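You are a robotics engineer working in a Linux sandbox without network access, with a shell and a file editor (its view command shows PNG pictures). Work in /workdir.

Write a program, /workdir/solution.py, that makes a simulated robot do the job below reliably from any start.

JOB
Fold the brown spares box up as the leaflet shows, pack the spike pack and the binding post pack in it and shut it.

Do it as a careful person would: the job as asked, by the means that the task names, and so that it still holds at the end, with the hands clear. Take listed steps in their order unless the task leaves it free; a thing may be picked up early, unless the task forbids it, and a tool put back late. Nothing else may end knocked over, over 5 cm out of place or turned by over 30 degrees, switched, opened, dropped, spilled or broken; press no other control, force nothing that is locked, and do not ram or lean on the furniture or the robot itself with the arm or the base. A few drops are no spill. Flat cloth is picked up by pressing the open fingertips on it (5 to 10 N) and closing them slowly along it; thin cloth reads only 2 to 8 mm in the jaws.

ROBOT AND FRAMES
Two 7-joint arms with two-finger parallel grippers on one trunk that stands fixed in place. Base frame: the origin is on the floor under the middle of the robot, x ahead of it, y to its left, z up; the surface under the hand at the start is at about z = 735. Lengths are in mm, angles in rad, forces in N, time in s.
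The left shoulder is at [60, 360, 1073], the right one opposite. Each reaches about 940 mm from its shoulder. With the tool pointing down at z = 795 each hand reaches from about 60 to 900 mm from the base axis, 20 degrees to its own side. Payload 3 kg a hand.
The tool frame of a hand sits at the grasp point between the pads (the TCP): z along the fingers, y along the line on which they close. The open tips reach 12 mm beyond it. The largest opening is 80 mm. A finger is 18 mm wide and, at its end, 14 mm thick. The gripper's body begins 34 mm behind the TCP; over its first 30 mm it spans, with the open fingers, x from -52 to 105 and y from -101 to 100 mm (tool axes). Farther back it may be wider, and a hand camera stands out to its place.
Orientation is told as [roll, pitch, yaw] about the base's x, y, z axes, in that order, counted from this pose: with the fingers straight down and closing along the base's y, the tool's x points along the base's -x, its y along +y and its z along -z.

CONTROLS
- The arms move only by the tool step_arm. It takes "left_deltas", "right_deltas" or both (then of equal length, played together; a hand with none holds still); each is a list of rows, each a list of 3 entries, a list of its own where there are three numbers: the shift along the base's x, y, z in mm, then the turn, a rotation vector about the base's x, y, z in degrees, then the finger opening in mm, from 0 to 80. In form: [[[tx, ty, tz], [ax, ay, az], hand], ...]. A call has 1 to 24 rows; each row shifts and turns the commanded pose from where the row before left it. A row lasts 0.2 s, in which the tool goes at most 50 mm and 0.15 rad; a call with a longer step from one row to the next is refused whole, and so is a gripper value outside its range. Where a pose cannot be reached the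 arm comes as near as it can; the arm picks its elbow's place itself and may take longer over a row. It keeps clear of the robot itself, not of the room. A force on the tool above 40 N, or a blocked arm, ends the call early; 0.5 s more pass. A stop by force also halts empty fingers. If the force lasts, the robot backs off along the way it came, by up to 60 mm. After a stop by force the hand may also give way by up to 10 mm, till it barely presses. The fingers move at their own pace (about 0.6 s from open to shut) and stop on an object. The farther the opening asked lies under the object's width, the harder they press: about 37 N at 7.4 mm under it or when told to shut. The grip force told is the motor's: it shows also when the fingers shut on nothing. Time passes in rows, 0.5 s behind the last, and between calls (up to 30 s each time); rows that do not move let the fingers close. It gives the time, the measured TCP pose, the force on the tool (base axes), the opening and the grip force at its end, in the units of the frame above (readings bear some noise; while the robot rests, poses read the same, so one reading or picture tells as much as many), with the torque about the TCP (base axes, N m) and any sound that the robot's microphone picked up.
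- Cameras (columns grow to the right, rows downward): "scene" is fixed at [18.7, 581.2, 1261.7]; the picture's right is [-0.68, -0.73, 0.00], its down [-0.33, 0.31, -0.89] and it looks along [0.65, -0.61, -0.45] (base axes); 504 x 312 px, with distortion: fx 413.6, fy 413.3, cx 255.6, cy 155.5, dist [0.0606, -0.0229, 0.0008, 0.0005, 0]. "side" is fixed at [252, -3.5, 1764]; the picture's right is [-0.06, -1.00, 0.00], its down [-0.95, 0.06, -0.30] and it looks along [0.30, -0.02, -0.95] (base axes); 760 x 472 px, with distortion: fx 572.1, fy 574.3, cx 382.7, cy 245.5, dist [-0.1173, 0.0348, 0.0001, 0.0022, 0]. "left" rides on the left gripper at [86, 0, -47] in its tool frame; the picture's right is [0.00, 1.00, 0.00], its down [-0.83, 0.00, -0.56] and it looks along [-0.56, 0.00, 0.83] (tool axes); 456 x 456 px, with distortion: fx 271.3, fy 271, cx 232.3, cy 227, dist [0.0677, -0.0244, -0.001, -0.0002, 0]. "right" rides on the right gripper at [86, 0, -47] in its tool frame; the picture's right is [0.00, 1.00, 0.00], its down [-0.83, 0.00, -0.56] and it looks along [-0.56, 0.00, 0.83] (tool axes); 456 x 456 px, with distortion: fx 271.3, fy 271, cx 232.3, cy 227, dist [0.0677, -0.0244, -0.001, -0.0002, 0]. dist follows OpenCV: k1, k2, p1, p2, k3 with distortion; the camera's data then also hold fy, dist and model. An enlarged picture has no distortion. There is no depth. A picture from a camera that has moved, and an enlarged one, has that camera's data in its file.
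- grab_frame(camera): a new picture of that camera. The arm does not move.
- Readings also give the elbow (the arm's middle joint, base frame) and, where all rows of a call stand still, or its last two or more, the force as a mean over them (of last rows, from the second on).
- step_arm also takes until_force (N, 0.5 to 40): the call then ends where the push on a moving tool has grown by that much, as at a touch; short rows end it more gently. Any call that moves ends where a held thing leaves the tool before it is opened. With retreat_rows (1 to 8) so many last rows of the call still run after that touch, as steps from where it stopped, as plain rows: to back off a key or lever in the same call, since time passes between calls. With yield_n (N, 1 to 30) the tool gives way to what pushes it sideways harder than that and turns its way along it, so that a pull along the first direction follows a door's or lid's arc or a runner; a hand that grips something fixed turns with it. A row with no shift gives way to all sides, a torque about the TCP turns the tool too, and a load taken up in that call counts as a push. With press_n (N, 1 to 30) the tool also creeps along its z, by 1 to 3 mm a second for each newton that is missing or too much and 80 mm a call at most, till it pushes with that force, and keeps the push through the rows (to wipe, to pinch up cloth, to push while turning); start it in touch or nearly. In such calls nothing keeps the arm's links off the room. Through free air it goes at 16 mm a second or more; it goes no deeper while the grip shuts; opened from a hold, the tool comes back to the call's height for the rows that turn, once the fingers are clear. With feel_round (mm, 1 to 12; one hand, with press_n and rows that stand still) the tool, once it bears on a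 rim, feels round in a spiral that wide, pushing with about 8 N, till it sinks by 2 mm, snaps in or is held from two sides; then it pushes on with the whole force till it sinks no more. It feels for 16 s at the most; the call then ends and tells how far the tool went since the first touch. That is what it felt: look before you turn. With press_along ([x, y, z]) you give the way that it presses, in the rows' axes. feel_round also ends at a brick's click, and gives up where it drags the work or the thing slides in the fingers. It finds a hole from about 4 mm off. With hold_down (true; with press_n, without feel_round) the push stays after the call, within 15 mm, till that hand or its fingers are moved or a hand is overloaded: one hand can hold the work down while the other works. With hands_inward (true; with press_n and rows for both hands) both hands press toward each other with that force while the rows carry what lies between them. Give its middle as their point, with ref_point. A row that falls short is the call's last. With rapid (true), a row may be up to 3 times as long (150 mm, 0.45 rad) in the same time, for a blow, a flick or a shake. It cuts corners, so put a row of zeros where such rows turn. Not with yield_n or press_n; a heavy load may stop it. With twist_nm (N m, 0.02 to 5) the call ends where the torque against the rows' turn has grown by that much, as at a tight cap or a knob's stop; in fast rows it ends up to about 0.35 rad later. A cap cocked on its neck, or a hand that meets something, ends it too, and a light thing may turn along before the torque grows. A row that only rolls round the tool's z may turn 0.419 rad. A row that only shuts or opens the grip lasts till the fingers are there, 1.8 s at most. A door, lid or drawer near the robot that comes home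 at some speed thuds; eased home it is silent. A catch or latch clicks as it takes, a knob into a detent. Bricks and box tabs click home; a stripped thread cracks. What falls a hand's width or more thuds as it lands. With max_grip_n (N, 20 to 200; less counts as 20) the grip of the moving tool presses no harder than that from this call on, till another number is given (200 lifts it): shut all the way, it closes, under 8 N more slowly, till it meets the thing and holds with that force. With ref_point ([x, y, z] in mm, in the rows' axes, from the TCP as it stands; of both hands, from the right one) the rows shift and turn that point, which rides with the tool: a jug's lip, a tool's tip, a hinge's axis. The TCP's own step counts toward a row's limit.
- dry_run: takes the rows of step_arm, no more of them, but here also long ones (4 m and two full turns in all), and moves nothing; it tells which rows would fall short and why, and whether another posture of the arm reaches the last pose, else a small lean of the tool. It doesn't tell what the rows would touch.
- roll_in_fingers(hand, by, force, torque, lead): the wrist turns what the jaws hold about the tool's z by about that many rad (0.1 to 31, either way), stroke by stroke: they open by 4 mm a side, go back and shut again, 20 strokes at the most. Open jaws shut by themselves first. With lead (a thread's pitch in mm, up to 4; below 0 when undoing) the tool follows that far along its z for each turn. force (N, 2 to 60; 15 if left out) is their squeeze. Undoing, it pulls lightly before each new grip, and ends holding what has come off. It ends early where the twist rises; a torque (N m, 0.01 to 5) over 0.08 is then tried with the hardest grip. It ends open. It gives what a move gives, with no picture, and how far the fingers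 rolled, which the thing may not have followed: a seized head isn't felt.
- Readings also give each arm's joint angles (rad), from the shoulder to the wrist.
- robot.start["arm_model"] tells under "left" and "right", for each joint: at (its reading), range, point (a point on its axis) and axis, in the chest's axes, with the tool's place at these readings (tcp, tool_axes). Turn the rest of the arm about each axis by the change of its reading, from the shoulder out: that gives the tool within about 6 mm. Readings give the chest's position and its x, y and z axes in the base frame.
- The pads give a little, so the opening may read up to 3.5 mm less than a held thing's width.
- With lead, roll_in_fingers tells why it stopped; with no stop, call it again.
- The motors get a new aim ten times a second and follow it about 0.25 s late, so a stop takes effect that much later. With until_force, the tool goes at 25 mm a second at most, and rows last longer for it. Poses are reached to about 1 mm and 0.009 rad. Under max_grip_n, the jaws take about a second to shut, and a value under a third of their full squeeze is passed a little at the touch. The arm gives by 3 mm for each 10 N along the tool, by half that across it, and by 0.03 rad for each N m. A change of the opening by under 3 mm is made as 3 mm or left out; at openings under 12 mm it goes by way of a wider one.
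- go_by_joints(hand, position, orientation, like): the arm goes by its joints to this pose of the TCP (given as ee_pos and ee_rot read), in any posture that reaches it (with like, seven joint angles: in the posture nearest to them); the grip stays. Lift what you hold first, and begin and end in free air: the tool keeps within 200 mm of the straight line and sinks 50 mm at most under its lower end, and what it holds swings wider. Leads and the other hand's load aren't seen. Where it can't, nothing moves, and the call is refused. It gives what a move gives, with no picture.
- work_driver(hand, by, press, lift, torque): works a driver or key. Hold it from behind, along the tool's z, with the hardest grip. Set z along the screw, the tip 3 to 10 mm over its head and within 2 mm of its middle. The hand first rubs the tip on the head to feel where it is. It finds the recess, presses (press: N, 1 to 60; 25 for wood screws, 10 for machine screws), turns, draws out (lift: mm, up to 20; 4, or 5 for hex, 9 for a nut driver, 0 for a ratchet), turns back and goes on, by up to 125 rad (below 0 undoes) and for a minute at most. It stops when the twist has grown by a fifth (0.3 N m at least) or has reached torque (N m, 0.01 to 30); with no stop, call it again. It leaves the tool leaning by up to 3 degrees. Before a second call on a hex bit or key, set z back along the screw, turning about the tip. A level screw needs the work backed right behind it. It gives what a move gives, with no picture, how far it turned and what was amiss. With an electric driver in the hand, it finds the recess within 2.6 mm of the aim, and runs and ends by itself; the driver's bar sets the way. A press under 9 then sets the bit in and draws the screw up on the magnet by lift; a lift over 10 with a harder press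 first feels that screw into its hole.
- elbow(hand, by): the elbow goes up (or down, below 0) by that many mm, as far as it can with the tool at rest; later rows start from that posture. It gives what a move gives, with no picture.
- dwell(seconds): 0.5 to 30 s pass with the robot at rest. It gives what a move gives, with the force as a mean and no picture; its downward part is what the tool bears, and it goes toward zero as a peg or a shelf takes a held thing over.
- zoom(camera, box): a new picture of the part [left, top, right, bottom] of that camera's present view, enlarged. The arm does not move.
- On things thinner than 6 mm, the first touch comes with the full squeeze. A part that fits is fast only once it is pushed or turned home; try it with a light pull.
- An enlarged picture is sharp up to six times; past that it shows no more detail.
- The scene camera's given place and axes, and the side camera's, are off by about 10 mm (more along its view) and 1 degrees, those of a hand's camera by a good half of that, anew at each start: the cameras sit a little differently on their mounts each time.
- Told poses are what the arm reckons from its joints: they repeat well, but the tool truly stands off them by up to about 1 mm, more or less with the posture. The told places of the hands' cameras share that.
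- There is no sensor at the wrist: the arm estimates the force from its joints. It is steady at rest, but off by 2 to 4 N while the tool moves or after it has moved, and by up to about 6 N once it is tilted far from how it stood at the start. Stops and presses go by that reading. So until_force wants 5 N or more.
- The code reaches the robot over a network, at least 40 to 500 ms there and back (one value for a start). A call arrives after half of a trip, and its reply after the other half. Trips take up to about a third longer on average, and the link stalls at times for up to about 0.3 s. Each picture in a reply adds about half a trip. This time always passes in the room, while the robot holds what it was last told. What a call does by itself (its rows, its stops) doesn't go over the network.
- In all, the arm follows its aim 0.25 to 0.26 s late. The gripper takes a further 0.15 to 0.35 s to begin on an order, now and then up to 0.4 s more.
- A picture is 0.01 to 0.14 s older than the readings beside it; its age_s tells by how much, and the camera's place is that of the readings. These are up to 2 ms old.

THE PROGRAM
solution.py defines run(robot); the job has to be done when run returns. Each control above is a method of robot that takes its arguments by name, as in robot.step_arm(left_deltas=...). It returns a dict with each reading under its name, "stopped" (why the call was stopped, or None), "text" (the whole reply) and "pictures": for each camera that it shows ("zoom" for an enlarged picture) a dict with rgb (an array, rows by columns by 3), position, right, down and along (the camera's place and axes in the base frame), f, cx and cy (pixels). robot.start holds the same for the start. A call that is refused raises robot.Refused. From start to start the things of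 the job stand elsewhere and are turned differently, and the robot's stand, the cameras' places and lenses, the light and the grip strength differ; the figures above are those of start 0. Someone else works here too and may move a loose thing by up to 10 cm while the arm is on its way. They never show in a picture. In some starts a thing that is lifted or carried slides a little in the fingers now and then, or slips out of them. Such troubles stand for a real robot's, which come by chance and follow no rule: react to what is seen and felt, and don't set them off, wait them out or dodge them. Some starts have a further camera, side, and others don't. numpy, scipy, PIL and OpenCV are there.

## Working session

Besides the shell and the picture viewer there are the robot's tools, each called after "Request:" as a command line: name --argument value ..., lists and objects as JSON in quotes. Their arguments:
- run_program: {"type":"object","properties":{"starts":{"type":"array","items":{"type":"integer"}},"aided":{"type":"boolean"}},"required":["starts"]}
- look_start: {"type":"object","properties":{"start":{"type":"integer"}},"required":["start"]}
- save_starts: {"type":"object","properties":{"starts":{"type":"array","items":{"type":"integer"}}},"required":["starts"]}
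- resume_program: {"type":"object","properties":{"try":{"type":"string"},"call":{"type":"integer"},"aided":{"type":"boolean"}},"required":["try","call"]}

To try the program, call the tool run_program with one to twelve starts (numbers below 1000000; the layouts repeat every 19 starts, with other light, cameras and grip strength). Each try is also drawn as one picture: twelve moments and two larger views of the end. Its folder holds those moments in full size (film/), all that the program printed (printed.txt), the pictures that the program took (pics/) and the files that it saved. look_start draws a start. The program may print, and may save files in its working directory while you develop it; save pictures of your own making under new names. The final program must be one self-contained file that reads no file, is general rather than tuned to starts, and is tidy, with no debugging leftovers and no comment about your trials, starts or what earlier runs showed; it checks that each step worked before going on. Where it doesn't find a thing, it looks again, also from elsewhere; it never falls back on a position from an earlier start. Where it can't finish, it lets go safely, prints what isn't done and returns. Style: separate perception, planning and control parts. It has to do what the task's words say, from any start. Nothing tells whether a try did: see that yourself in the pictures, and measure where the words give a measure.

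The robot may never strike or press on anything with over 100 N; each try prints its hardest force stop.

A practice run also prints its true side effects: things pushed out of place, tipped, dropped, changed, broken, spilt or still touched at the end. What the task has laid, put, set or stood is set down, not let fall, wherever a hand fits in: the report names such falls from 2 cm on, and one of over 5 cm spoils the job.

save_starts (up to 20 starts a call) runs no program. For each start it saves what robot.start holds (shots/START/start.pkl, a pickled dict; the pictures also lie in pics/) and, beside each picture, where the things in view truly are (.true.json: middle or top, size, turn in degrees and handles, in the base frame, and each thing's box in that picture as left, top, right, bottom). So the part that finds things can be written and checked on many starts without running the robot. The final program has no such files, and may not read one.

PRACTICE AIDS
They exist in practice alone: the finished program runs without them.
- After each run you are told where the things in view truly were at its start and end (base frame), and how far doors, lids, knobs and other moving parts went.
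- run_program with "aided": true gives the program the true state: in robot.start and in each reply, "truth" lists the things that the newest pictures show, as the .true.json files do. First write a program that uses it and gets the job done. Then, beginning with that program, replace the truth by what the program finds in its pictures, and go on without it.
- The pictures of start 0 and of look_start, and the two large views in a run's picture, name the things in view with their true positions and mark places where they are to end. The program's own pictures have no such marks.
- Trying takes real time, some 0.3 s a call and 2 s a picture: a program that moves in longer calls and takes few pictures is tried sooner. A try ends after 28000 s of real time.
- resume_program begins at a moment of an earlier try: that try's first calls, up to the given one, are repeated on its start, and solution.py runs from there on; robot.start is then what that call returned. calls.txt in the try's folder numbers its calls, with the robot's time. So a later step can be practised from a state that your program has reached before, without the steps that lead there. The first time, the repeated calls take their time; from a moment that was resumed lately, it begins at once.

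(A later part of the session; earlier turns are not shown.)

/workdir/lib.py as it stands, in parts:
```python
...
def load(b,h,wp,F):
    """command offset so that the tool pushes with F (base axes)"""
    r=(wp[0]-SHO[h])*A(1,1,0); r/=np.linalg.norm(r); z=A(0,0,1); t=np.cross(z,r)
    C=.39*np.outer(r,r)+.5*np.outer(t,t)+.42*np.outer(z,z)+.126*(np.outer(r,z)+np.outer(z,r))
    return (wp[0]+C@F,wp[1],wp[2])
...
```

View /workdir/runs/063_start1/film.png

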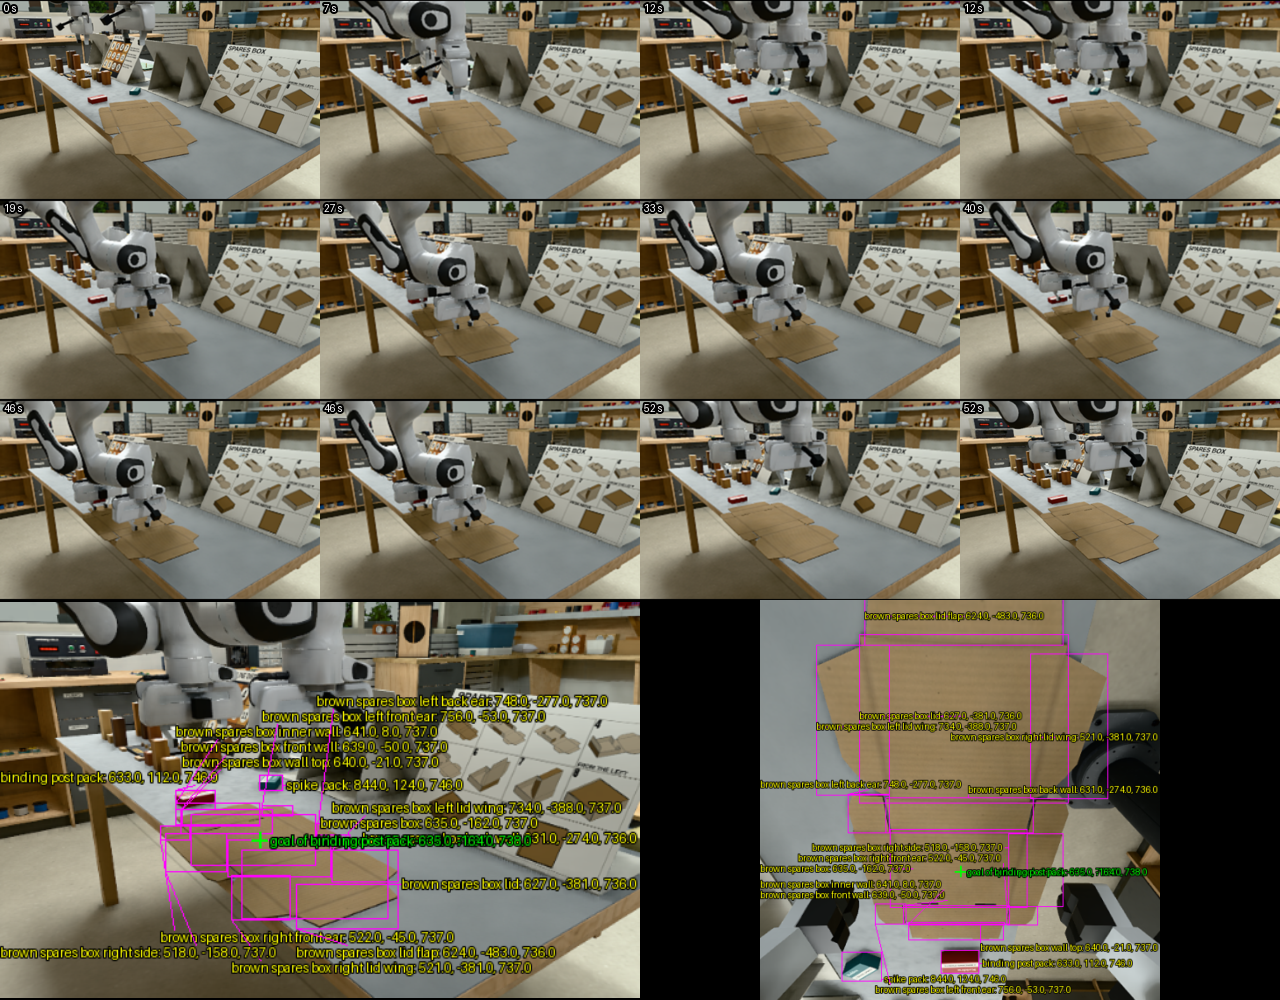

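```bash
cd /workdir
df -h . | tail -1; ls runs/063_start1/pics | head -5; for n in 036 042 043 044 045; do echo "== $n"; grep -v '^left_\|^right_\|^chest\|^clock' runs/${n}_start6/printed.txt | cut -c1-150 | head -48; done
```

```text
/dev/vda        252G  1.9G   80G   3% /
000_left.json
000_left.png
000_right.json
000_right.png
000_scene.json
== 036
press Q -51.9 0.7 phi -2.1 F -1 19 w 61.8 g 0.0 ang 0.0 [682.0, -138.0, 736.0]
shut Q -51.2 0.7 phi -2.0 F -13 17 w 60.7 g 10.2 ang 0.0 [682.0, -138.0, 736.0]
th 10 Q -49.6 8.3 phi 4.5 F -13 14 w 60.3 g 10.3 ang 8.3 [680.0, -138.0, 736.0]
th 20 Q -47.5 15.5 phi 10.6 F -12 14 w 59.6 g 11.7 ang 16.7 [680.0, -139.0, 736.0]
th 31 Q -43.1 24.3 phi 18.4 F -10 14 w 55.9 g 7.8 ang 27.2 [679.0, -139.0, 736.0]
th 42 Q -37.6 32.8 phi 26.4 F -13 16 w 54.0 g 8.2 ang 38.5 [679.0, -139.0, 736.0]
free Q -56.9 19.9 phi 9.5 F 1 -0 w 76.6 g 0.1 ang 14.1 [679.0, -139.0, 737.0]
pre Q -49.2 5.4 phi -2.8 F -1 2 w 79.9 g 0.8 ang 14.2 [679.0, -139.0, 737.0]
      LS=14
34 Q -42.3 21.5 phi -2.8 F -6 -0 w 79.9 g 0.8 ang 33.7 [679.0, -139.0, 737.0]
      LS=34
64 Q -23.9 38.6 phi -2.7 F -4 2 w 79.9 g 1.1 ang 62.5 [678.0, -139.0, 737.0]
      LS=62
141 Q 27.2 30.9 phi 0.5 F -3 5 w 79.9 g 0.4 ang 134.9 [678.0, -139.0, 736.0]
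      LS=135
149 Q 29.1 28.6 phi 1.0 F -3 9 w 79.9 g 1.1 ang 138.7 [678.0, -139.0, 736.0]
      LF=-4 LS=139 LB=-5
157 Q 30.8 26.9 phi 1.4 F -6 12 w 79.9 g 0.9 ang 142.0 [678.0, -139.0, 736.0]
      LF=-10 LS=142 LB=-11
165 Q 31.9 25.3 phi 1.9 F -3 18 w 79.9 g 0.9 ang 145.2 [678.0, -139.0, 736.0]
      LF=-18 LS=145 LB=-18
dwell Q 34.0 22.4 phi 1.5 F -1 15 w 79.9 g 0.5 ang 149.9 [678.0, -139.0, 736.0]
      LF=-34 LS=150 LB=-34
[29] free [68.9 19.3 80.4] F [-1. -1.  1.] LF=-15 LS=89 LB=-15 box 587 -136 737 178 0
press Q -50.3 -1.4 phi -4.0 F -5 22 w 61.8 g 1.1 ang 0.0 [497.0, -134.0, 736.0]
shut Q -49.7 -1.3 phi -3.9 F -14 23 w 61.4 g 12.8 ang 0.2 [497.0, -134.0, 736.0]
th 10 Q -48.7 6.8 phi 3.3 F -12 20 w 61.0 g 12.1 ang 9.3 [498.0, -134.0, 736.0]
th 20 Q -46.9 14.3 phi 9.9 F -9 16 w 59.6 g 10.6 ang 18.1 [498.0, -134.0, 736.0]
th 31 Q -43.1 23.2 phi 17.5 F -11 18 w 57.0 g 9.0 ang 29.1 [499.0, -134.0, 736.0]
th 42 Q -38.0 31.1 phi 25.5 F -13 20 w 53.6 g 6.1 ang 39.5 [499.0, -134.0, 736.0]
free Q -56.2 20.3 phi 9.7 F -0 2 w 75.8 g 0.0 ang 15.3 [501.0, -134.0, 736.0]
pre Q -48.9 4.9 phi -2.8 F -5 1 w 79.9 g 0.2 ang 15.0 [501.0, -134.0, 736.0]
      LF=-15 LS=89 RS=15 LB=-15
34 Q -42.4 20.1 phi -2.7 F -6 0 w 79.9 g 0.5 ang 32.7 [501.0, -135.0, 737.0]
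      LF=-15 LS=89 RS=33 LB=-15
64 Q -24.3 37.2 phi -2.6 F -7 2 w 79.9 g 0.6 ang 60.3 [502.0, -135.0, 737.0]
      LF=-15 LS=89 RS=60 LB=-15
141 Q 28.9 29.8 phi 0.4 F -4 7 w 79.9 g 0.3 ang 135.8 [502.0, -135.0, 736.0]
      LF=-15 LS=89 RS=136 LB=-15
149 Q 30.9 27.6 phi 0.9 F -7 10 w 79.9 g 0.4 ang 140.3 [502.0, -135.0, 736.0]
      LF=-15 RF=-7 LS=89 RS=140 RB=-7 LB=-15
157 Q 33.0 25.1 phi 1.3 F -10 16 w 79.9 g 0.4 ang 144.6 [502.0, -135.0, 736.0]
      LF=-15 RF=-16 LS=89 RS=145 RB=-16 LB=-15
165 Q 34.5 22.9 phi 1.7 F -14 21 w 79.9 g 0.9 ang 148.4 [503.0, -135.0, 736.0]
      LF=-15 RF=-26 LS=89 RS=148 RB=-26 LB=-15
173 Q 35.8 21.2 phi 2.1 F -14 29 w 79.9 g 0.1 ang 151.7 [503.0, -135.0, 736.0]
      LF=-15 RF=-36 LS=89 RS=152 RB=-37 LB=-15
dwell Q 38.8 15.4 phi 0.8 F -5 15 w 79.9 g 0.0 ang 161.5 [503.0, -135.0, 736.0]
== 042
[5] grip [-91.3 -42.4  28.8] F [-2.  1. -0.] LB=86 RB=86 RF=88 LF=86 LS=88 RS=90 box 595 -136 737 180 0
[6] down [-90.8 -42.4  28.7] F [-5.  0. 14.] LB=86 RB=86 RF=88 LF=86 LS=88 RS=91 box 595 -136 736 180 0
press Q -52.9 0.4 phi -2.0 F -3 22 w 66.2 g 0.8 ang 0.1 [596.0, 9.0, 736.0]
shut Q -53.0 0.6 phi -2.0 F -12 22 w 64.4 g 10.5 ang 0.0 [596.0, 9.0, 736.0]
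th 12 Q -51.1 8.2 phi 4.6 F -12 17 w 63.6 g 9.6 ang 4.4 [597.0, 8.0, 737.0]
th 24 Q -48.6 18.1 phi 12.8 F -14 16 w 61.0 g 8.2 ang 10.2 [597.0, 7.0, 738.0]
th 36 Q -44.0 28.0 phi 20.7 F -13 16 w 59.6 g 9.2 ang 17.4 [597.0, 7.0, 738.0]
free Q -57.4 17.3 phi 7.8 F -1 2 w 79.5 g 0.0 ang 3.7 [597.0, 7.0, 737.0]
started [-111.2   17.3] LS=88 RS=90 LF=86 RF=88 FW=1 WT=1 IW=4 [0. 1. 2.] 79.5 0.0 [596.0, -137.0, 736.0] 0
pre [-106.9    1.5] LS=88 RS=90 LF=86 RF=88 FW=1 WT=1 IW=4 [0. 5. 1.] 71.0 1.5 [596.0, -137.0, 736.0] 0
(13, 34, 24, 9) [-90.2  43.7] LS=88 RS=90 LF=86 RF=88 FW=14 WT=13 IW=15 [1. 5. 3.] 71.8 2.1 [596.0, -138.0, 736.0] 0
(30, 42, 25, 9) [-64.4  70.2] LS=88 RS=90 LF=86 RF=88 FW=33 WT=18 IW=15 [-1.  3.  3.] 71.0 1.7 [597.0, -138.0, 736.0] 0
(62, 48, 0, 12, 24) [-15.   89.6] LS=87 RS=90 LF=88 RF=88 FW=71 WT=12 IW=10 [-1.  2.  1.] 70.7 0.6 [598.0, -139.0, 736.0] 0
(85, 48, 36) [18.5 86.7] LS=87 RS=90 LF=90 RF=90 FW=90 WT=16 IW=12 [-1.  3.  2.] 71.0 1.6 [598.0, -139.0, 736.0] 0
(90, 85, 36) [40.4 66.3] LS=88 RS=89 LF=90 RF=90 FW=90 WT=58 IW=16 [1. 3. 7.] 71.0 0.6 [599.0, -140.0, 736.0] 0
rest [-54.2  74.8] LS=88 RS=90 LF=86 RF=88 FW=51 WT=33 IW=6 [ 0. -1.  1.] 70.3 0.0 [598.0, -139.0, 736.0] 0
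(70, 62, 36) [-6.1 83.7] LS=88 RS=90 LF=88 RF=89 FW=77 WT=41 IW=7 [1. 1. 2.] 50.3 0.1 [598.0, -139.0, 736.0] 0
(90, 85, 37) [26.9 60. ] LS=88 RS=90 LF=90 RF=90 FW=90 WT=69 IW=14 [0. 3. 4.] 49.6 0.1 [598.0, -138.0, 736.0] 0
90 [29.4 54.2] LS=89 RS=90 LF=90 RF=90 FW=90 WT=78 IW=14 [-1.  4.  5.] 50.0 0.0 [598.0, -138.0, 736.0] 0
110 [30.4 47.2] LS=89 RS=90 LF=92 RF=91 FW=90 WT=90 IW=13 [0. 2. 6.] 32.6 0.1 [598.0, -138.0, 736.0] 0
125 [30.7 40.2] LS=90 RS=90 LF=92 RF=91 FW=90 WT=98 IW=18 [-1.  3.  9.] 32.9 0.2 [598.0, -138.0, 736.0] 0
140 [26.8 33. ] LS=90 RS=90 LF=90 RF=90 FW=90 WT=98 IW=35 [-2.  3.  7.] 29.2 6.6 [598.0, -138.0, 736.0] 0
  ! stopped in row 3 (left hand): the held thing left the tool; the commanded pose is now the measured one
155 [20.4 29.7] LS=90 RS=90 LF=90 RF=90 FW=90 WT=98 IW=52 [1. 1. 2.] 22.2 5.5 [598.0, -139.0, 737.0] 0
168 [18.3 27.9] LS=90 RS=90 LF=90 RF=90 FW=90 WT=97 IW=60 [-3.  2. 17.] 18.9 9.6 [598.0, -140.0, 737.0] 0
180 [17.3 27.6] LS=90 RS=90 LF=90 RF=90 FW=90 WT=97 IW=61 [-2. -2. 19.] 18.5 21.1 [598.0, -140.0, 737.0] 0
186 [16.5 27.6] LS=90 RS=90 LF=90 RF=90 FW=89 WT=96 IW=62 [-3. -5. 17.] 18.1 20.8 [598.0, -139.0, 736.0] 0
10 [16.6 27.6] LS=90 RS=90 LF=90 RF=90 FW=89 WT=96 IW=64 [-9.  7. 34.] 18.1 21.4 [598.0, -139.0, 736.0] 0
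  ! stopped in row 2 (left hand): the force on the tool passed its limit at 41 N (the readings are from after the stop); the commanded pose is now the
5 [16.2 27.2] LS=90 RS=90 LF=90 RF=90 FW=89 WT=93 IW=68 [0. 2. 5.] 17.8 20.1 [599.0, -140.0, 736.0] 0
  ! stopped in row 9 (left hand): the force on the tool passed its limit at 40 N (the readings are from after the stop); the commanded pose is now the
1 [16.8 26.5] LS=90 RS=90 LF=90 RF=90 FW=89 WT=89 IW=73 [-1.  4.  5.] 17.4 19.2 [600.0, -141.0, 736.0] 0
  ! stopped in row 12 (left hand): the force on the tool passed its limit at 40 N (the readings are from after the stop); the commanded pose is now th
-3 [17.5 20.1] LS=90 RS=90 LF=90 RF=90 FW=89 WT=82 IW=84 [-0.  1.  4.] 17.0 19.4 [601.0, -141.0, 737.0] 0
open [-11.2  19.9] LS=90 RS=89 LF=90 RF=89 FW=87 WT=80 IW=68 [-1. -1.  2.] 40.7 0.9 [600.0, -140.0, 736.0] 0
[42]  [29.9 78.4 99.3] F [1. 0. 1.] LB=86 RB=86 IW=45 WT=56 FW=52 RF=88 LF=87 LS=89 RS=89 box 600 -140 736 178 0
[43]  [ -0.6 260.1 149.2] F [1. 0. 1.] LB=86 RB=86 IW=45 WT=56 FW=52 RF=88 LF=87 LS=89 RS=90 box 599 -140 736 178 0
== 043
start [31.7 40.1] LS=90 RS=90 LF=92 RF=91 FW=90 WT=98 IW=18 [-1.  3.  9.] 32.9 0.1 [598.0, -138.0, 736.0] 0
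56 [36.2 34.1] LS=90 RS=90 LF=91 RF=90 FW=90 WT=98 IW=24 [1. 1. 6.] 38.1 0.3 [598.0, -138.0, 736.0] 0
47 [37.  25.6] LS=90 RS=90 LF=90 RF=90 FW=90 WT=98 IW=34 [-1.  1.  7.] 38.5 0.6 [598.0, -138.0, 736.0] 0
36 [32.9 18.8] LS=90 RS=90 LF=90 RF=90 FW=90 WT=98 IW=45 [-0.  2.  8.] 34.4 1.7 [598.0, -138.0, 736.0] 0
  ! stopped in row 4 (left hand): the held thing left the tool; the commanded pose is now the measured one
27 [26.9 12.5] LS=90 RS=90 LF=90 RF=90 FW=90 WT=97 IW=56 [-0.  0.  2.] 30.0 2.9 [597.0, -137.0, 737.0] 0
22 [22.  13.8] LS=90 RS=90 LF=90 RF=90 FW=89 WT=96 IW=63 [-1.  2.  1.] 24.4 9.3 [598.0, -138.0, 737.0] 0
17 [17.9 14.4] LS=90 RS=90 LF=90 RF=90 FW=89 WT=87 IW=76 [-2.  1.  2.] 20.7 12.1 [598.0, -137.0, 737.0] 0
12 [15.9 14.9] LS=90 RS=89 LF=90 RF=90 FW=89 WT=84 IW=82 [-2. -2.  3.] 19.2 18.3 [598.0, -136.0, 737.0] 1
4 [15.8 14.9] LS=90 RS=89 LF=90 RF=90 FW=89 WT=83 IW=82 [-2. -3.  3.] 19.2 17.6 [598.0, -136.0, 737.0] 1
open [-14.   15.3] LS=90 RS=90 LF=90 RF=90 FW=88 WT=81 IW=71 [ 0. -2.  1.] 40.7 0.4 [597.0, -137.0, 736.0] 0
[10]  [24.  83.1 94.4] F [-0.  0.  1.] WT=57 IW=45 FW=52 LF=87 RS=90 RB=86 RF=88 LS=89 LB=86 box 597 -137 737 179 0
[11]  [-1.000e-01  2.627e+02  1.485e+02] F [-0. -1.  1.] WT=57 IW=45 FW=52 LF=87 RS=90 RB=86 RF=88 LS=89 LB=86 box 597 -136 737 179 0
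== 044
left joints allow a turn about the tool's z of: [4.712, -1.745]
start [17.7 14.6] LS=90 RS=89 LF=90 RF=90 FW=89 WT=84 IW=82 [-2. -2.  3.] 19.2 17.3 [598.0, -136.0, 737.0] 1
shut [17.7 14.6] LS=90 RS=89 LF=90 RF=90 FW=89 WT=83 IW=83 [-2. -2.  3.] 19.2 17.0 [598.0, -137.0, 737.0] 1
-3 [14.4 14.6] LS=90 RS=89 LF=90 RF=90 FW=89 WT=75 IW=96 [-1. -2.  2.] 15.2 20.1 [598.0, -137.0, 737.0] 0
-6 [10.4 13.9] LS=90 RS=89 LF=90 RF=90 FW=90 WT=70 IW=105 [-2. -4.  1.] 12.2 13.5 [598.0, -136.0, 737.0] 0
-9 [10. 14.] LS=90 RS=89 LF=90 RF=90 FW=90 WT=70 IW=107 [-3. -5. -1.] 12.2 13.9 [598.0, -135.0, 737.0] 0
left joints allow a turn about the tool's z of: [4.712, -1.92]
== 045
start [11.  13.5] LS=90 RS=89 RF=90 FW=90 WT=70 IW=105 [-2. -4.  1.] 12.2 13.4 [598.0, -136.0, 737.0] 0
-4 [10.3 14.2] LS=90 RS=89 RF=90 FW=90 WT=70 IW=105 [-2. -4.  0.] 11.8 13.2 [598.0, -136.0, 737.0] 0
0 [ 8.3 14.4] LS=90 RS=89 RF=90 FW=90 WT=71 IW=109 [-2. -2.  1.] 9.2 21.0 [598.0, -137.0, 737.0] 0
3 [ 8.8 15.2] LS=90 RS=89 RF=90 FW=90 WT=73 IW=107 [-2.  0.  3.] 9.2 21.2 [598.0, -137.0, 737.0] 0
11 [ 8.8 14.3] LS=90 RS=89 RF=90 FW=90 WT=73 IW=107 [-3. -1.  5.] 9.2 20.7 [598.0, -137.0, 736.0] 0
8 [ 9.  14.2] LS=90 RS=89 RF=90 FW=90 WT=73 IW=107 [-5.  0. 11.] 9.2 21.0 [598.0, -137.0, 736.0] 0
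5 [ 9.2 14.1] LS=90 RS=89 RF=90 FW=90 WT=74 IW=106 [-5.  1. 15.] 9.2 21.0 [598.0, -137.0, 736.0] 0
2 [ 9.4 13.9] LS=90 RS=89 RF=90 FW=90 WT=77 IW=104 [-7.  3. 21.] 9.2 21.5 [598.0, -137.0, 737.0] 0
  ! heard: click, click
-1 [ 9.6 12.8] LS=90 RS=89 RF=90 FW=90 WT=80 IW=101 [-10.   4.  25.] 9.2 21.1 [598.0, -137.0, 737.0] 0
open [-10.2  12.9] LS=90 RS=89 RF=90 FW=90 WT=80 IW=99 [0. 0. 1.] 30.3 0.1 [598.0, -137.0, 737.0] 0
[10]  [24.3 83.  79.1] F [ 0. -0.  1.] FW=90 IW=99 WT=80 RS=89 RB=86 RF=90 LS=90 LB=86 box 597 -137 737 179 0
[11]  [ -1.3 261.7 136.6] F [ 1. -0.  1.] FW=90 IW=99 WT=80 RS=90 RB=86 RF=90 LS=90 LB=86 box 597 -137 737 179 0
```

```bash
cd /workdir && ls runs/063_start1/pics | tail -4; for n in 053 058 060 062; do echo "== $n"; grep -v '^left_\|^right_\|^chest\|^clock' runs/${n}_start6/printed.txt | cut -c1-170 | sed 's/LB=86//;s/RB=86//;s/RF=90//;s/LF=90//' | head -42; done; python3 -c "
import pickle;d=pickle.load(open('runs/063_start1/log.pkl','rb'));print(d[2]['truth'][4]); print(d[2]['pic'].keys())"
```

```text
035_left.json
035_left.png
036_right.json
036_right.png
== 053
[4] dragged [ 27.9 128.6  12.4] F [-0. -7. 22.] FW=90 IW=100 WT=81 RS=89   LS=90  box 603 -93 737 179 0
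[5] down [25.5 83.7  8.8] F [-7.  1. 26.] FW=90 IW=100 WT=81 RS=89   LS=90  box 603 -93 737 179 0
press Q -44.3 1.1 phi -2.3 F -2 20 w 57.4 g 1.5 ang 0.0 [598.0, -394.0, 736.0]
shut Q -43.9 1.1 phi -2.2 F -12 20 w 56.2 g 12.5 ang 0.1 [598.0, -394.0, 736.0]
th 10 Q -43.3 5.9 phi 2.7 F -14 16 w 55.9 g 11.1 ang 6.9 [598.0, -394.0, 736.0]
th 20 Q -41.9 12.5 phi 9.0 F -16 17 w 54.8 g 12.8 ang 15.9 [598.0, -393.0, 736.0]
th 30 Q -38.8 19.5 phi 15.2 F -18 18 w 52.2 g 9.1 ang 25.8 [598.0, -393.0, 736.0]
th 36 Q -36.7 23.0 phi 18.8 F -21 21 w 51.4 g 9.3 ang 31.6 [598.0, -393.0, 736.0]
free Q -49.4 15.1 phi 6.5 F -1 0 w 70.7 g 0.1 ang 12.1 [598.0, -392.0, 737.0]
pre Q -42.1 2.8 phi -3.1 F -8 1 w 51.1 g 3.4 ang 13.2 [598.0, -392.0, 736.0]
38 Q -37.2 17.5 phi -3.1 F -10 2 w 51.8 g 4.3 ang 29.9 [597.0, -392.0, 739.0]
90 Q -2.4 36.7 phi -0.2 F -5 0 w 50.3 g 1.6 ang 88.6 [597.0, -392.0, 738.0]
150 Q 26.5 19.1 phi -0.1 F -3 3 w 50.0 g 0.3 ang 149.7 [597.0, -392.0, 736.0]
182 Q 30.9 7.2 phi 0.3 F -2 15 w 50.0 g 0.6 ang 172.0 [597.0, -392.0, 736.0]
free Q -13.6 66.0 phi -0.2 F -1 0 w 49.6 g 0.1 ang 102.9 [598.0, -392.0, 736.0]
[23] flap [26.6 83.6  7.5] F [ 1.  2. 24.] FW=90 IW=91 WT=90 RS=89   LS=90  FL=103 box 604 -92 737 179 0
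[31] hold [  -3.7 -132.6    3.1] F [-4.  6. 18.] FW=89 IW=90 WT=90 RS=89  RF~90 LS=90  FL=103 box 605 -92 736 179 0
press Q -44.6 -1.5 phi -4.5 F -6 27 w 58.5 g 1.6 ang 0.4 [514.0, -310.0, 736.0]
shut Q -44.5 -1.5 phi -4.4 F -13 24 w 58.5 g 16.2 ang 0.4 [514.0, -310.0, 736.0]
th 10 Q -42.8 5.8 phi 2.4 F -12 22 w 56.6 g 13.2 ang 7.0 [514.0, -310.0, 736.0]
th 20 Q -41.7 12.0 phi 8.4 F -12 21 w 55.9 g 12.1 ang 15.5 [514.0, -310.0, 736.0]
th 30 Q -39.0 19.1 phi 15.1 F -12 23 w 54.4 g 12.6 ang 25.7 [514.0, -310.0, 736.0]
th 36 Q -36.9 23.0 phi 18.7 F -14 24 w 52.9 g 12.1 ang 31.5 [514.0, -310.0, 736.0]
free Q -49.8 14.6 phi 6.8 F -0 0 w 72.2 g 0.1 ang 12.7 [517.0, -311.0, 736.0]
pre Q -41.9 1.9 phi -2.5 F -4 1 w 51.1 g 2.1 ang 12.3 [517.0, -311.0, 736.0]
38 Q -36.4 17.1 phi -2.5 F -6 -2 w 51.4 g 3.5 ang 25.1 [519.0, -311.0, 741.0]
90 Q -3.8 37.8 phi 0.5 F -5 -0 w 51.1 g 1.9 ang 76.3 [524.0, -313.0, 739.0]
150 Q 26.2 20.8 phi 0.3 F -2 7 w 50.3 g 1.1 ang 137.0 [524.0, -313.0, 736.0]
174 Q 32.6 8.9 phi 0.1 F 1 6 w 49.6 g 0.1 ang 167.7 [524.0, -313.0, 736.0]
free Q -14.5 68.2 phi 0.0 F -1 0 w 50.0 g 0.0 ang 100.5 [524.0, -313.0, 737.0]
[49] right lid wing [  -3.5 -131.5    3.2] F [ 5.  2. 20.] FW=89 IW=90 WT=90 RS=89  RF~90 LS=90  RW=100 FL=103 box 602 -90 736 -178 0
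press Q -45.4 1.4 phi -2.1 F -2 22 w 58.1 g 0.1 ang 0.2 [697.0, -306.0, 736.0]
shut Q -42.4 1.4 phi -2.0 F -8 22 w 55.9 g 10.0 ang 0.1 [697.0, -306.0, 736.0]
th 10 Q -41.5 6.9 phi 3.5 F -12 19 w 55.5 g 9.4 ang 7.6 [696.0, -306.0, 736.0]
th 20 Q -40.2 13.4 phi 9.5 F -11 17 w 55.1 g 8.4 ang 16.4 [696.0, -307.0, 736.0]
th 30 Q -36.8 19.9 phi 15.8 F -13 17 w 52.5 g 9.1 ang 25.8 [695.0, -307.0, 736.0]
th 36 Q -34.2 24.3 phi 19.7 F -13 16 w 51.8 g 7.7 ang 32.1 [695.0, -307.0, 736.0]
free Q -49.8 14.4 phi 6.8 F 1 0 w 71.8 g 0.0 ang 10.2 [695.0, -307.0, 736.0]
pre Q -41.3 4.8 phi -2.6 F -4 1 w 51.1 g 2.7 ang 12.4 [695.0, -307.0, 736.0]
38 Q -35.4 19.6 phi -2.6 F -8 0 w 51.4 g 3.7 ang 27.7 [693.0, -309.0, 739.0]
90 Q -2.0 39.4 phi 0.2 F -2 -0 w 50.7 g 1.7 ang 84.4 [692.0, -310.0, 737.0]
150 Q 26.1 21.9 phi 0.6 F -1 6 w 50.0 g 0.1 ang 140.8 [692.0, -310.0, 736.0]
== 058
pre Q -42.3 2.5 phi -2.9 F -7 1 w 51.1 g 2.6 ang 12.1 [598.0, -392.0, 737.0]
38 Q -37.2 17.9 phi -2.8 F -9 2 w 51.8 g 4.3 ang 29.8 [597.0, -392.0, 739.0]
90 Q -3.3 37.3 phi -0.2 F -4 2 w 50.3 g 1.2 ang 87.6 [598.0, -392.0, 737.0]
100 Q 3.5 36.4 phi -0.1 F -3 3 w 50.3 g 1.7 ang 97.9 [598.0, -392.0, 736.0]
free Q -40.4 67.2 phi -0.1 F 0 0 w 49.6 g 0.0 ang 56.8 [598.0, -392.0, 737.0]
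[7] flap [26.4 83.8  7.3] F [-0.  2. 23.] FL=57 FW=90 IW=91 WT=90  LS=90 RS=89   box 604 -92 737 179 0
  ! stopped in row 4 (left hand): the force on the tool passed its limit at 40 N (the readings are from after the stop); the commanded pose is now the measured one
[15] hold [   0.8 -132.5    3. ] F [-5.  5. 20.] FL=57 FW=89 IW=90 WT=89 RF~90 LS=90 RS=89   box 606 -92 736 179 0
  ! stopped in row 3 (right hand): the force on the tool passed its limit at 40 N (the readings are from after the stop); the commanded pose is now the measured one
pre Q -39.9 2.2 phi -3.1 F -2 0 w 50.3 g 0.0 ang 1.1 [523.0, -312.0, 736.0]
38 Q -33.4 17.6 phi -3.2 F -1 -0 w 50.0 g 0.0 ang 1.1 [524.0, -312.0, 736.0]
90 Q -1.4 38.0 phi 0.1 F -1 0 w 50.0 g 0.0 ang 1.1 [524.0, -312.0, 736.0]
168 Q 31.1 9.7 phi 0.0 F -1 2 w 50.0 g 0.0 ang 1.0 [524.0, -312.0, 736.0]
free Q -14.1 69.1 phi 0.0 F -1 0 w 50.0 g 0.3 ang 1.0 [524.0, -312.0, 736.0]
[33] right lid wing [  -4.7 -131.9    3.5] F [1. 0. 4.] FL=57 FW=89 IW=90 WT=89 RF~90 LS=90 RS=89   box 607 -91 736 -179 0
pre Q -40.6 3.2 phi -3.1 F -2 0 w 51.1 g 1.2 ang 10.9 [695.0, -309.0, 737.0]
38 Q -34.3 17.7 phi -3.1 F -1 -1 w 51.1 g 1.4 ang 16.6 [689.0, -310.0, 747.0]
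90 Q -3.8 37.8 phi -0.2 F -4 0 w 51.8 g 2.4 ang 36.2 [666.0, -313.0, 753.0]
168 Q 29.7 9.2 phi -0.2 F -2 2 w 51.1 g 1.7 ang 15.0 [627.0, -308.0, 736.0]
free Q -13.5 67.4 phi -0.3 F 0 0 w 50.3 g 0.0 ang 17.6 [628.0, -308.0, 736.0]
[51] left lid wing [  -4.1 -133.4    3.8] F [-1.  0.  4.] FL=56 FW=89 IW=90 WT=89 RF~90 LS=90 LW=18 RS=89 LB=85  box 595 -74 737 166 0
[55] hold [ 0.3 80.  57.1] F [-2. -1.  8.] FL=56 FW=89 IW=90 WT=89  LS=90 LW=18 RS=89 LB=85  box 595 -75 737 166 0
[58] pinch [  -0.4 -305.3   18.6] F [-2. -0.  1.] FL=74 FW=89 IW=90 WT=89  LS=90 LW=18 RS=89 LB=85  box 596 -75 737 166 0
[59] up [  -0.8 -259.4  136.5] F [-0. -3.  2.] FL=64 FW=90 IW=90 WT=89  LID=17 LS=90 LW=18 RS=89 LB=85  box 596 -74 737 166 0
[61] up [  -0.3 -160.   209.5] F [ 2. -4.  2.] FL=52 FW=90 IW=90 WT=89  LID=23 LS=90 LW=18 RS=89 LB=87  box 596 -74 737 166 0
[64] rest [  -1.1 -259.4  201.9] F [-0. -1.  0.] FL=54 FW=90 IW=90 WT=89  LID=8 LS=90 LW=18 RS=89   box 596 -74 736 166 0
binding post pack 47.7 21.2 [-0.1 -0.6  1.5] [ 0.8 -0.9 -0.3]
[74] set [29.1 22.9 13.1] F [ 1. -1.  0.] FL=54 FW=89 IW=90 WT=89  LID=8 LS=90 LW=18 RS=89   BW=19 box 596 -74 736 166 0
[629.0, -59.0, 749.0] 75.0 [629.00496913 -59.89319194 749.        ]
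spike pack 43.7 20.7 [ 0.8 -0.4  1.3] [0.8 0.2 0. ]
[84] set [-28.8 -30.1  13. ] F [ 0. -1. -0.] FL=54 FW=89 IW=90 WT=89  LID=8 LS=90 LW~18 RS=89   BW=19 box 596 -74 736 166 0
[561.0, -96.0, 749.0] -104.0 [560.41334073 -96.37910511 749.        ]
[88] hold [-0.4 80.1 57.6] F [-2. -1. 11.] FL=54 FW=90 IW=90 WT=89  LID=8 LS=90 LW=18 RS=89   BW=19 box 596 -74 736 166 0
== 060
[2] 67 [  -0.3 -190.2  169.5] F [-2.  0. -3.] WT=89 FW=90 IW=90  FL=55 LS=90 RS=89  RB~86 LID=28 BW=40 LW=98 RW=85 box 595 -89 736 -176 0
[3] 125 [ -0.7 -33.2 140.7] F [-1. -1.  2.] WT=89 FW=90 IW=90  FL=55 LS=90 RS=89 LB~86 RB=90 LID=35 BW=90 LW=98 RW=85 box 595 -89 736 -176 0
[5] left off [ -0.3 -32.7 141. ] F [-2. -0.  0.] WT=89 FW=89 IW=90 RF~90 FL=55 LS=90 RS=89 LB=90 RB=90 LID=33 BW=90 LW=98 RW=85 box 595 -86 736 -176 0
[6] 58 [ -0.4  -6.3 106.8] F [-1. -1.  1.] WT=89 FW=89 IW=90 RF~90 FL=55 LS=90 RS=89 LB=90 RB=90 LID=58 BW=90 LW=98 RW=87 box 594 -85 736 -176 0
[8] take [ -0.   85.4 118.9] F [ 1. -1.  2.] WT=89 FW=89 IW=90  FL=60 LS=90 RS=89 LB~90 RB=90 LID=61 BW=90 LW=98 RW=87 box 595 -85 736 -176 0
[11] right off [-1.000e-01  8.600e+01  1.186e+02] F [1. 0. 2.] WT=89 FW=89 IW=90  FL=61 LS~90 RS=89 LB=90 RB=90 LID=60 BW=90 LW=98 RW=87 box 595 -85 736 -176 0
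[13] back [  0.  -99.9  38. ] F [-1. -1. -0.] WT=89 FW=89 IW=90  FL=64 LS~90 RS=89 LB=90 RB=90 LID=60 BW=90 LW=98 RW=87 box 595 -85 736 -176 0
[14] (66, 70) [  0.   85.9 106.4] F [1. 1. 2.] WT=89 FW=89 IW=90  FL=68 LS~90 RS=89 LB=89 RB=89 LID=67 BW=87 LW=98 RW=87 box 595 -85 736 -176 0
[15] (68, 85) [ 0.4 83.6 96.8] F [2. 0. 3.] WT=89 FW=89 IW=90  FL=78 LS~90 RS=89 LB=89 RB=89 LID=70 BW=86 LW=98 RW=87 box 595 -85 736 -176 0
[16] (70, 100) [ 0.3 78.9 88.9] F [0. 2. 4.] WT=89 FW=89 IW=90  FL=74 LS=90 RS~89 LB=89 RB=89 LID=55 BW=82 LW=98 RW=86 box 595 -83 736 -176 0
[17] (72, 106) [ 0.6 78.6 83.6] F [0. 2. 4.] WT=89 FW=89 IW=90  FL=83 LS=90 RS~89 LB=89 RB=89 LID=58 BW=81 LW=98 RW=86 box 595 -83 736 -176 0
[18] (76, 104) [ 0.9 81.3 74.2] F [1. 2. 6.] WT=89 FW=89 IW=90  FL=97 LS=90 RS~89 LB=90 RB=89 LID=60 BW=81 LW=97 RW=87 box 595 -83 736 -176 0
[19] (80, 101) [ 0.3 83.8 61.9] F [2. 3. 3.] WT=89 FW=89 IW=90  FL=110 LS~90 RS=89 LB=89 RB=89 LID=60 BW=82 LW=97 RW=87 box 595 -83 736 -176 0
[-0.7 -4.  -0.5]
[21] let go [-0.2 97.1 64.1] F [0. 0. 2.] WT=89 FW=89 IW=90  FL=83 LS=90 RS~89 LB=89 RB=89 LID=61 BW=83 LW=97 RW=87 box 595 -83 736 -176 0
[22] wait [-0.1 97.  64.1] F [0. 0. 3.] WT=89 FW=89 IW=90  FL=83 LS=90 RS~89 LB=89 RB=89 LID=61 BW=83 LW=97 RW=87 box 595 -83 736 -176 0
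[23] above [-1.000e-01  5.960e+01  1.056e+02] F [1. 2. 1.] WT=89 FW=89 IW=90  FL=89 LS~90 RS=89 LB=89 RB=88 LID=38 BW=74 LW=97 RW=85 box 594 -72 736 -176 0
[24] down [-0.3 60.2 47.8] F [ 2. -1.  3.] WT=89 FW=89 IW=90  FL=85 LS=90 RS=89 LB=88 RB=88 LID=52 BW=69 LW=97 RW~85 box 594 -71 736 -176 0
[25] up [ -0.3  60.  107.7] F [ 0. -1.  1.] WT=89 FW=89 IW=90  FL=50 LS=90 RS~89 LB=88 RB=88 LID=44 BW=71 LW=97 RW=85 box 593 -65 736 -175 0
[28] end [  -2.2 -128.1  148.4] F [-2.  1.  0.] WT=89 FW=89 IW=90  FL=51 LS=90 RS=89 LB~88 RB=87 LID=39 BW=51 LW=97 RW=85 box 593 -65 736 -175 0
== 062
158 BW 90.5 L 66.1 F 54.7 hinge [ 64. 117.] edge [140.8 166.2] rho 40.4 n 82.2 FL [-1.2  1.4] FR [-1.1  0.6] t 542.8
turned BW 90.4 L 67.0 F 54.7 hinge [ 64. 115.] edge [139.8 166.2] rho 36.7 n 83.5 FL [-1.7  1.4] FR [-0.6 -0.4] t 545.8
slid BW 85.5 L 73.4 F 54.7 hinge [ 62. 111.] edge [141.4 166.2] rho 35.6 n 89.9 FL [-1.8  1.7] FR [-0.2  0.1] t 547.7
straddle BW 90.5 L 67.4 F 54.7 hinge [ 66. 114.] edge [141.4 166.2] rho 35.4 n 84.6 FL [-1.5  1.8] FR [-1.2  0.1] t 549.3
[4]  [  0.2 -57.6  61.3] F [-2. -1.  0.] LID=67 FL=55 LW=97 RW=87 WT=89 BW=90 IW=90 RS=89 LS=90 RB=90 LB=90 FW=89 box 597 -79 736 -176 0
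100 BW 90.3 L 67.0 F 59.8 hinge [ 65. 115.] edge [100.4  65. ] rho 58.5 n -18.4 FL [1.8 0.9] FR [-1.5  1. ] t 552.3
92 BW 90.3 L 65.6 F 72.1 hinge [ 63. 119.] edge [92.4 63.4] rho 61.1 n -15.3 FL [ 2.4 -0.6] FR [-3.5  4.2] t 553.2
84 BW 90.5 L 64.8 F 82.8 hinge [ 63. 121.] edge [83.9 61.5] rho 61.6 n -13.7 FL [ 1.9 -0.5] FR [-3.2  5.6] t 554.2
78 BW 90.5 L 64.9 F 88.7 hinge [ 63. 120.] edge [78.6 60.5] rho 60.5 n -11.8 FL [ 1.9 -0.1] FR [-3.3  5.2] t 555.2
73 BW 90.1 L 65.4 F 95.7 hinge [ 63. 120.] edge [73.8 60.4] rho 60.0 n -8.9 FL [ 3.3 -0.7] FR [-3.6  5. ] t 556.2
25 BW 90.5 L 67.5 F 99.7 hinge [ 66. 114.] edge [73.8 59.3] rho 55.1 n -3.8 FL [ 2.9 -2.9] FR [-5.   8.7] t 557.4
21 BW 89.6 L 76.4 F 105.9 hinge [73. 92.] edge [73.2 61.2] rho 30.7 n 1.4 FL [2.4 1.3] FR [-0.6  2.5] t 558.4
17 BW 86.8 L 84.2 F 97.9 hinge [72. 78.] edge [73.6 60.8] rho 17.2 n 1.4 FL [3.2 1. ] FR [-3.5  1.7] t 559.5
left off BW 86.8 L 84.2 F 91.8 hinge [74. 78.] edge [89.7 64.1] rho 15.8 n 13.9 FL [-0.3  0.1] FR [-0.9  1.2] t 560.7
13 BW 87.0 L 86.8 F 90.9 hinge [75. 70.] edge [89.8 63.7] rho 7.6 n 14.2 FL [-0.3  0.2] FR [-0.4  2.5] t 561.7
9 BW 87.5 L 91.4 F 88.1 hinge [76. 56.] edge [89.8 63.8] rho -7.1 n 14.3 FL [-0.3  0.1] FR [0.5 3.4] t 562.9
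6 BW 87.6 L 93.5 F 86.2 hinge [76. 49.] edge [89.9 63.8] rho -14.2 n 14.6 FL [0.3 0. ] FR [-1.3  2.1] t 563.9
free BW 87.7 L 94.3 F 85.4 hinge [76. 47.] edge [129.5 129.7] rho -80.2 n 57.3 FL [-1.1  0.2] FR [-0.8 -0.6] t 567.5
end BW 87.7 L 94.3 F 85.4 hinge [76. 47.] edge [129.5 129.8] rho -80.3 n 57.3 FL [-0.9  0.6] FR [-0.6  0. ] t 598.1
[21] end [ -0.3 -59.9 155.5] F [-2. -1.  0.] LID=94 FL=85 LW=97 RW=88 WT=89 BW=88 IW=90 RS=90 LS=90 RB=90 LB=90 FW=89 box 598 -78 736 -177 0
{'name': 'brown spares box right front ear', 'centre': [607.0, -20.0, 736.0], 'handles': [[618.0, 1.0, 736.0]], 'moves': 'turns', 'axis': [0.95, -0.3, 0.0], 'pivot': [598.0, -47.0, 736.0], 'now': -0.0, 'shut_open': [90.0, 0.0]}
dict_keys(['position', 'right', 'down', 'along', 'f', 'cx', 'cy', 'fy', 'dist', 'model', 'age_s', 'rgb'])
```

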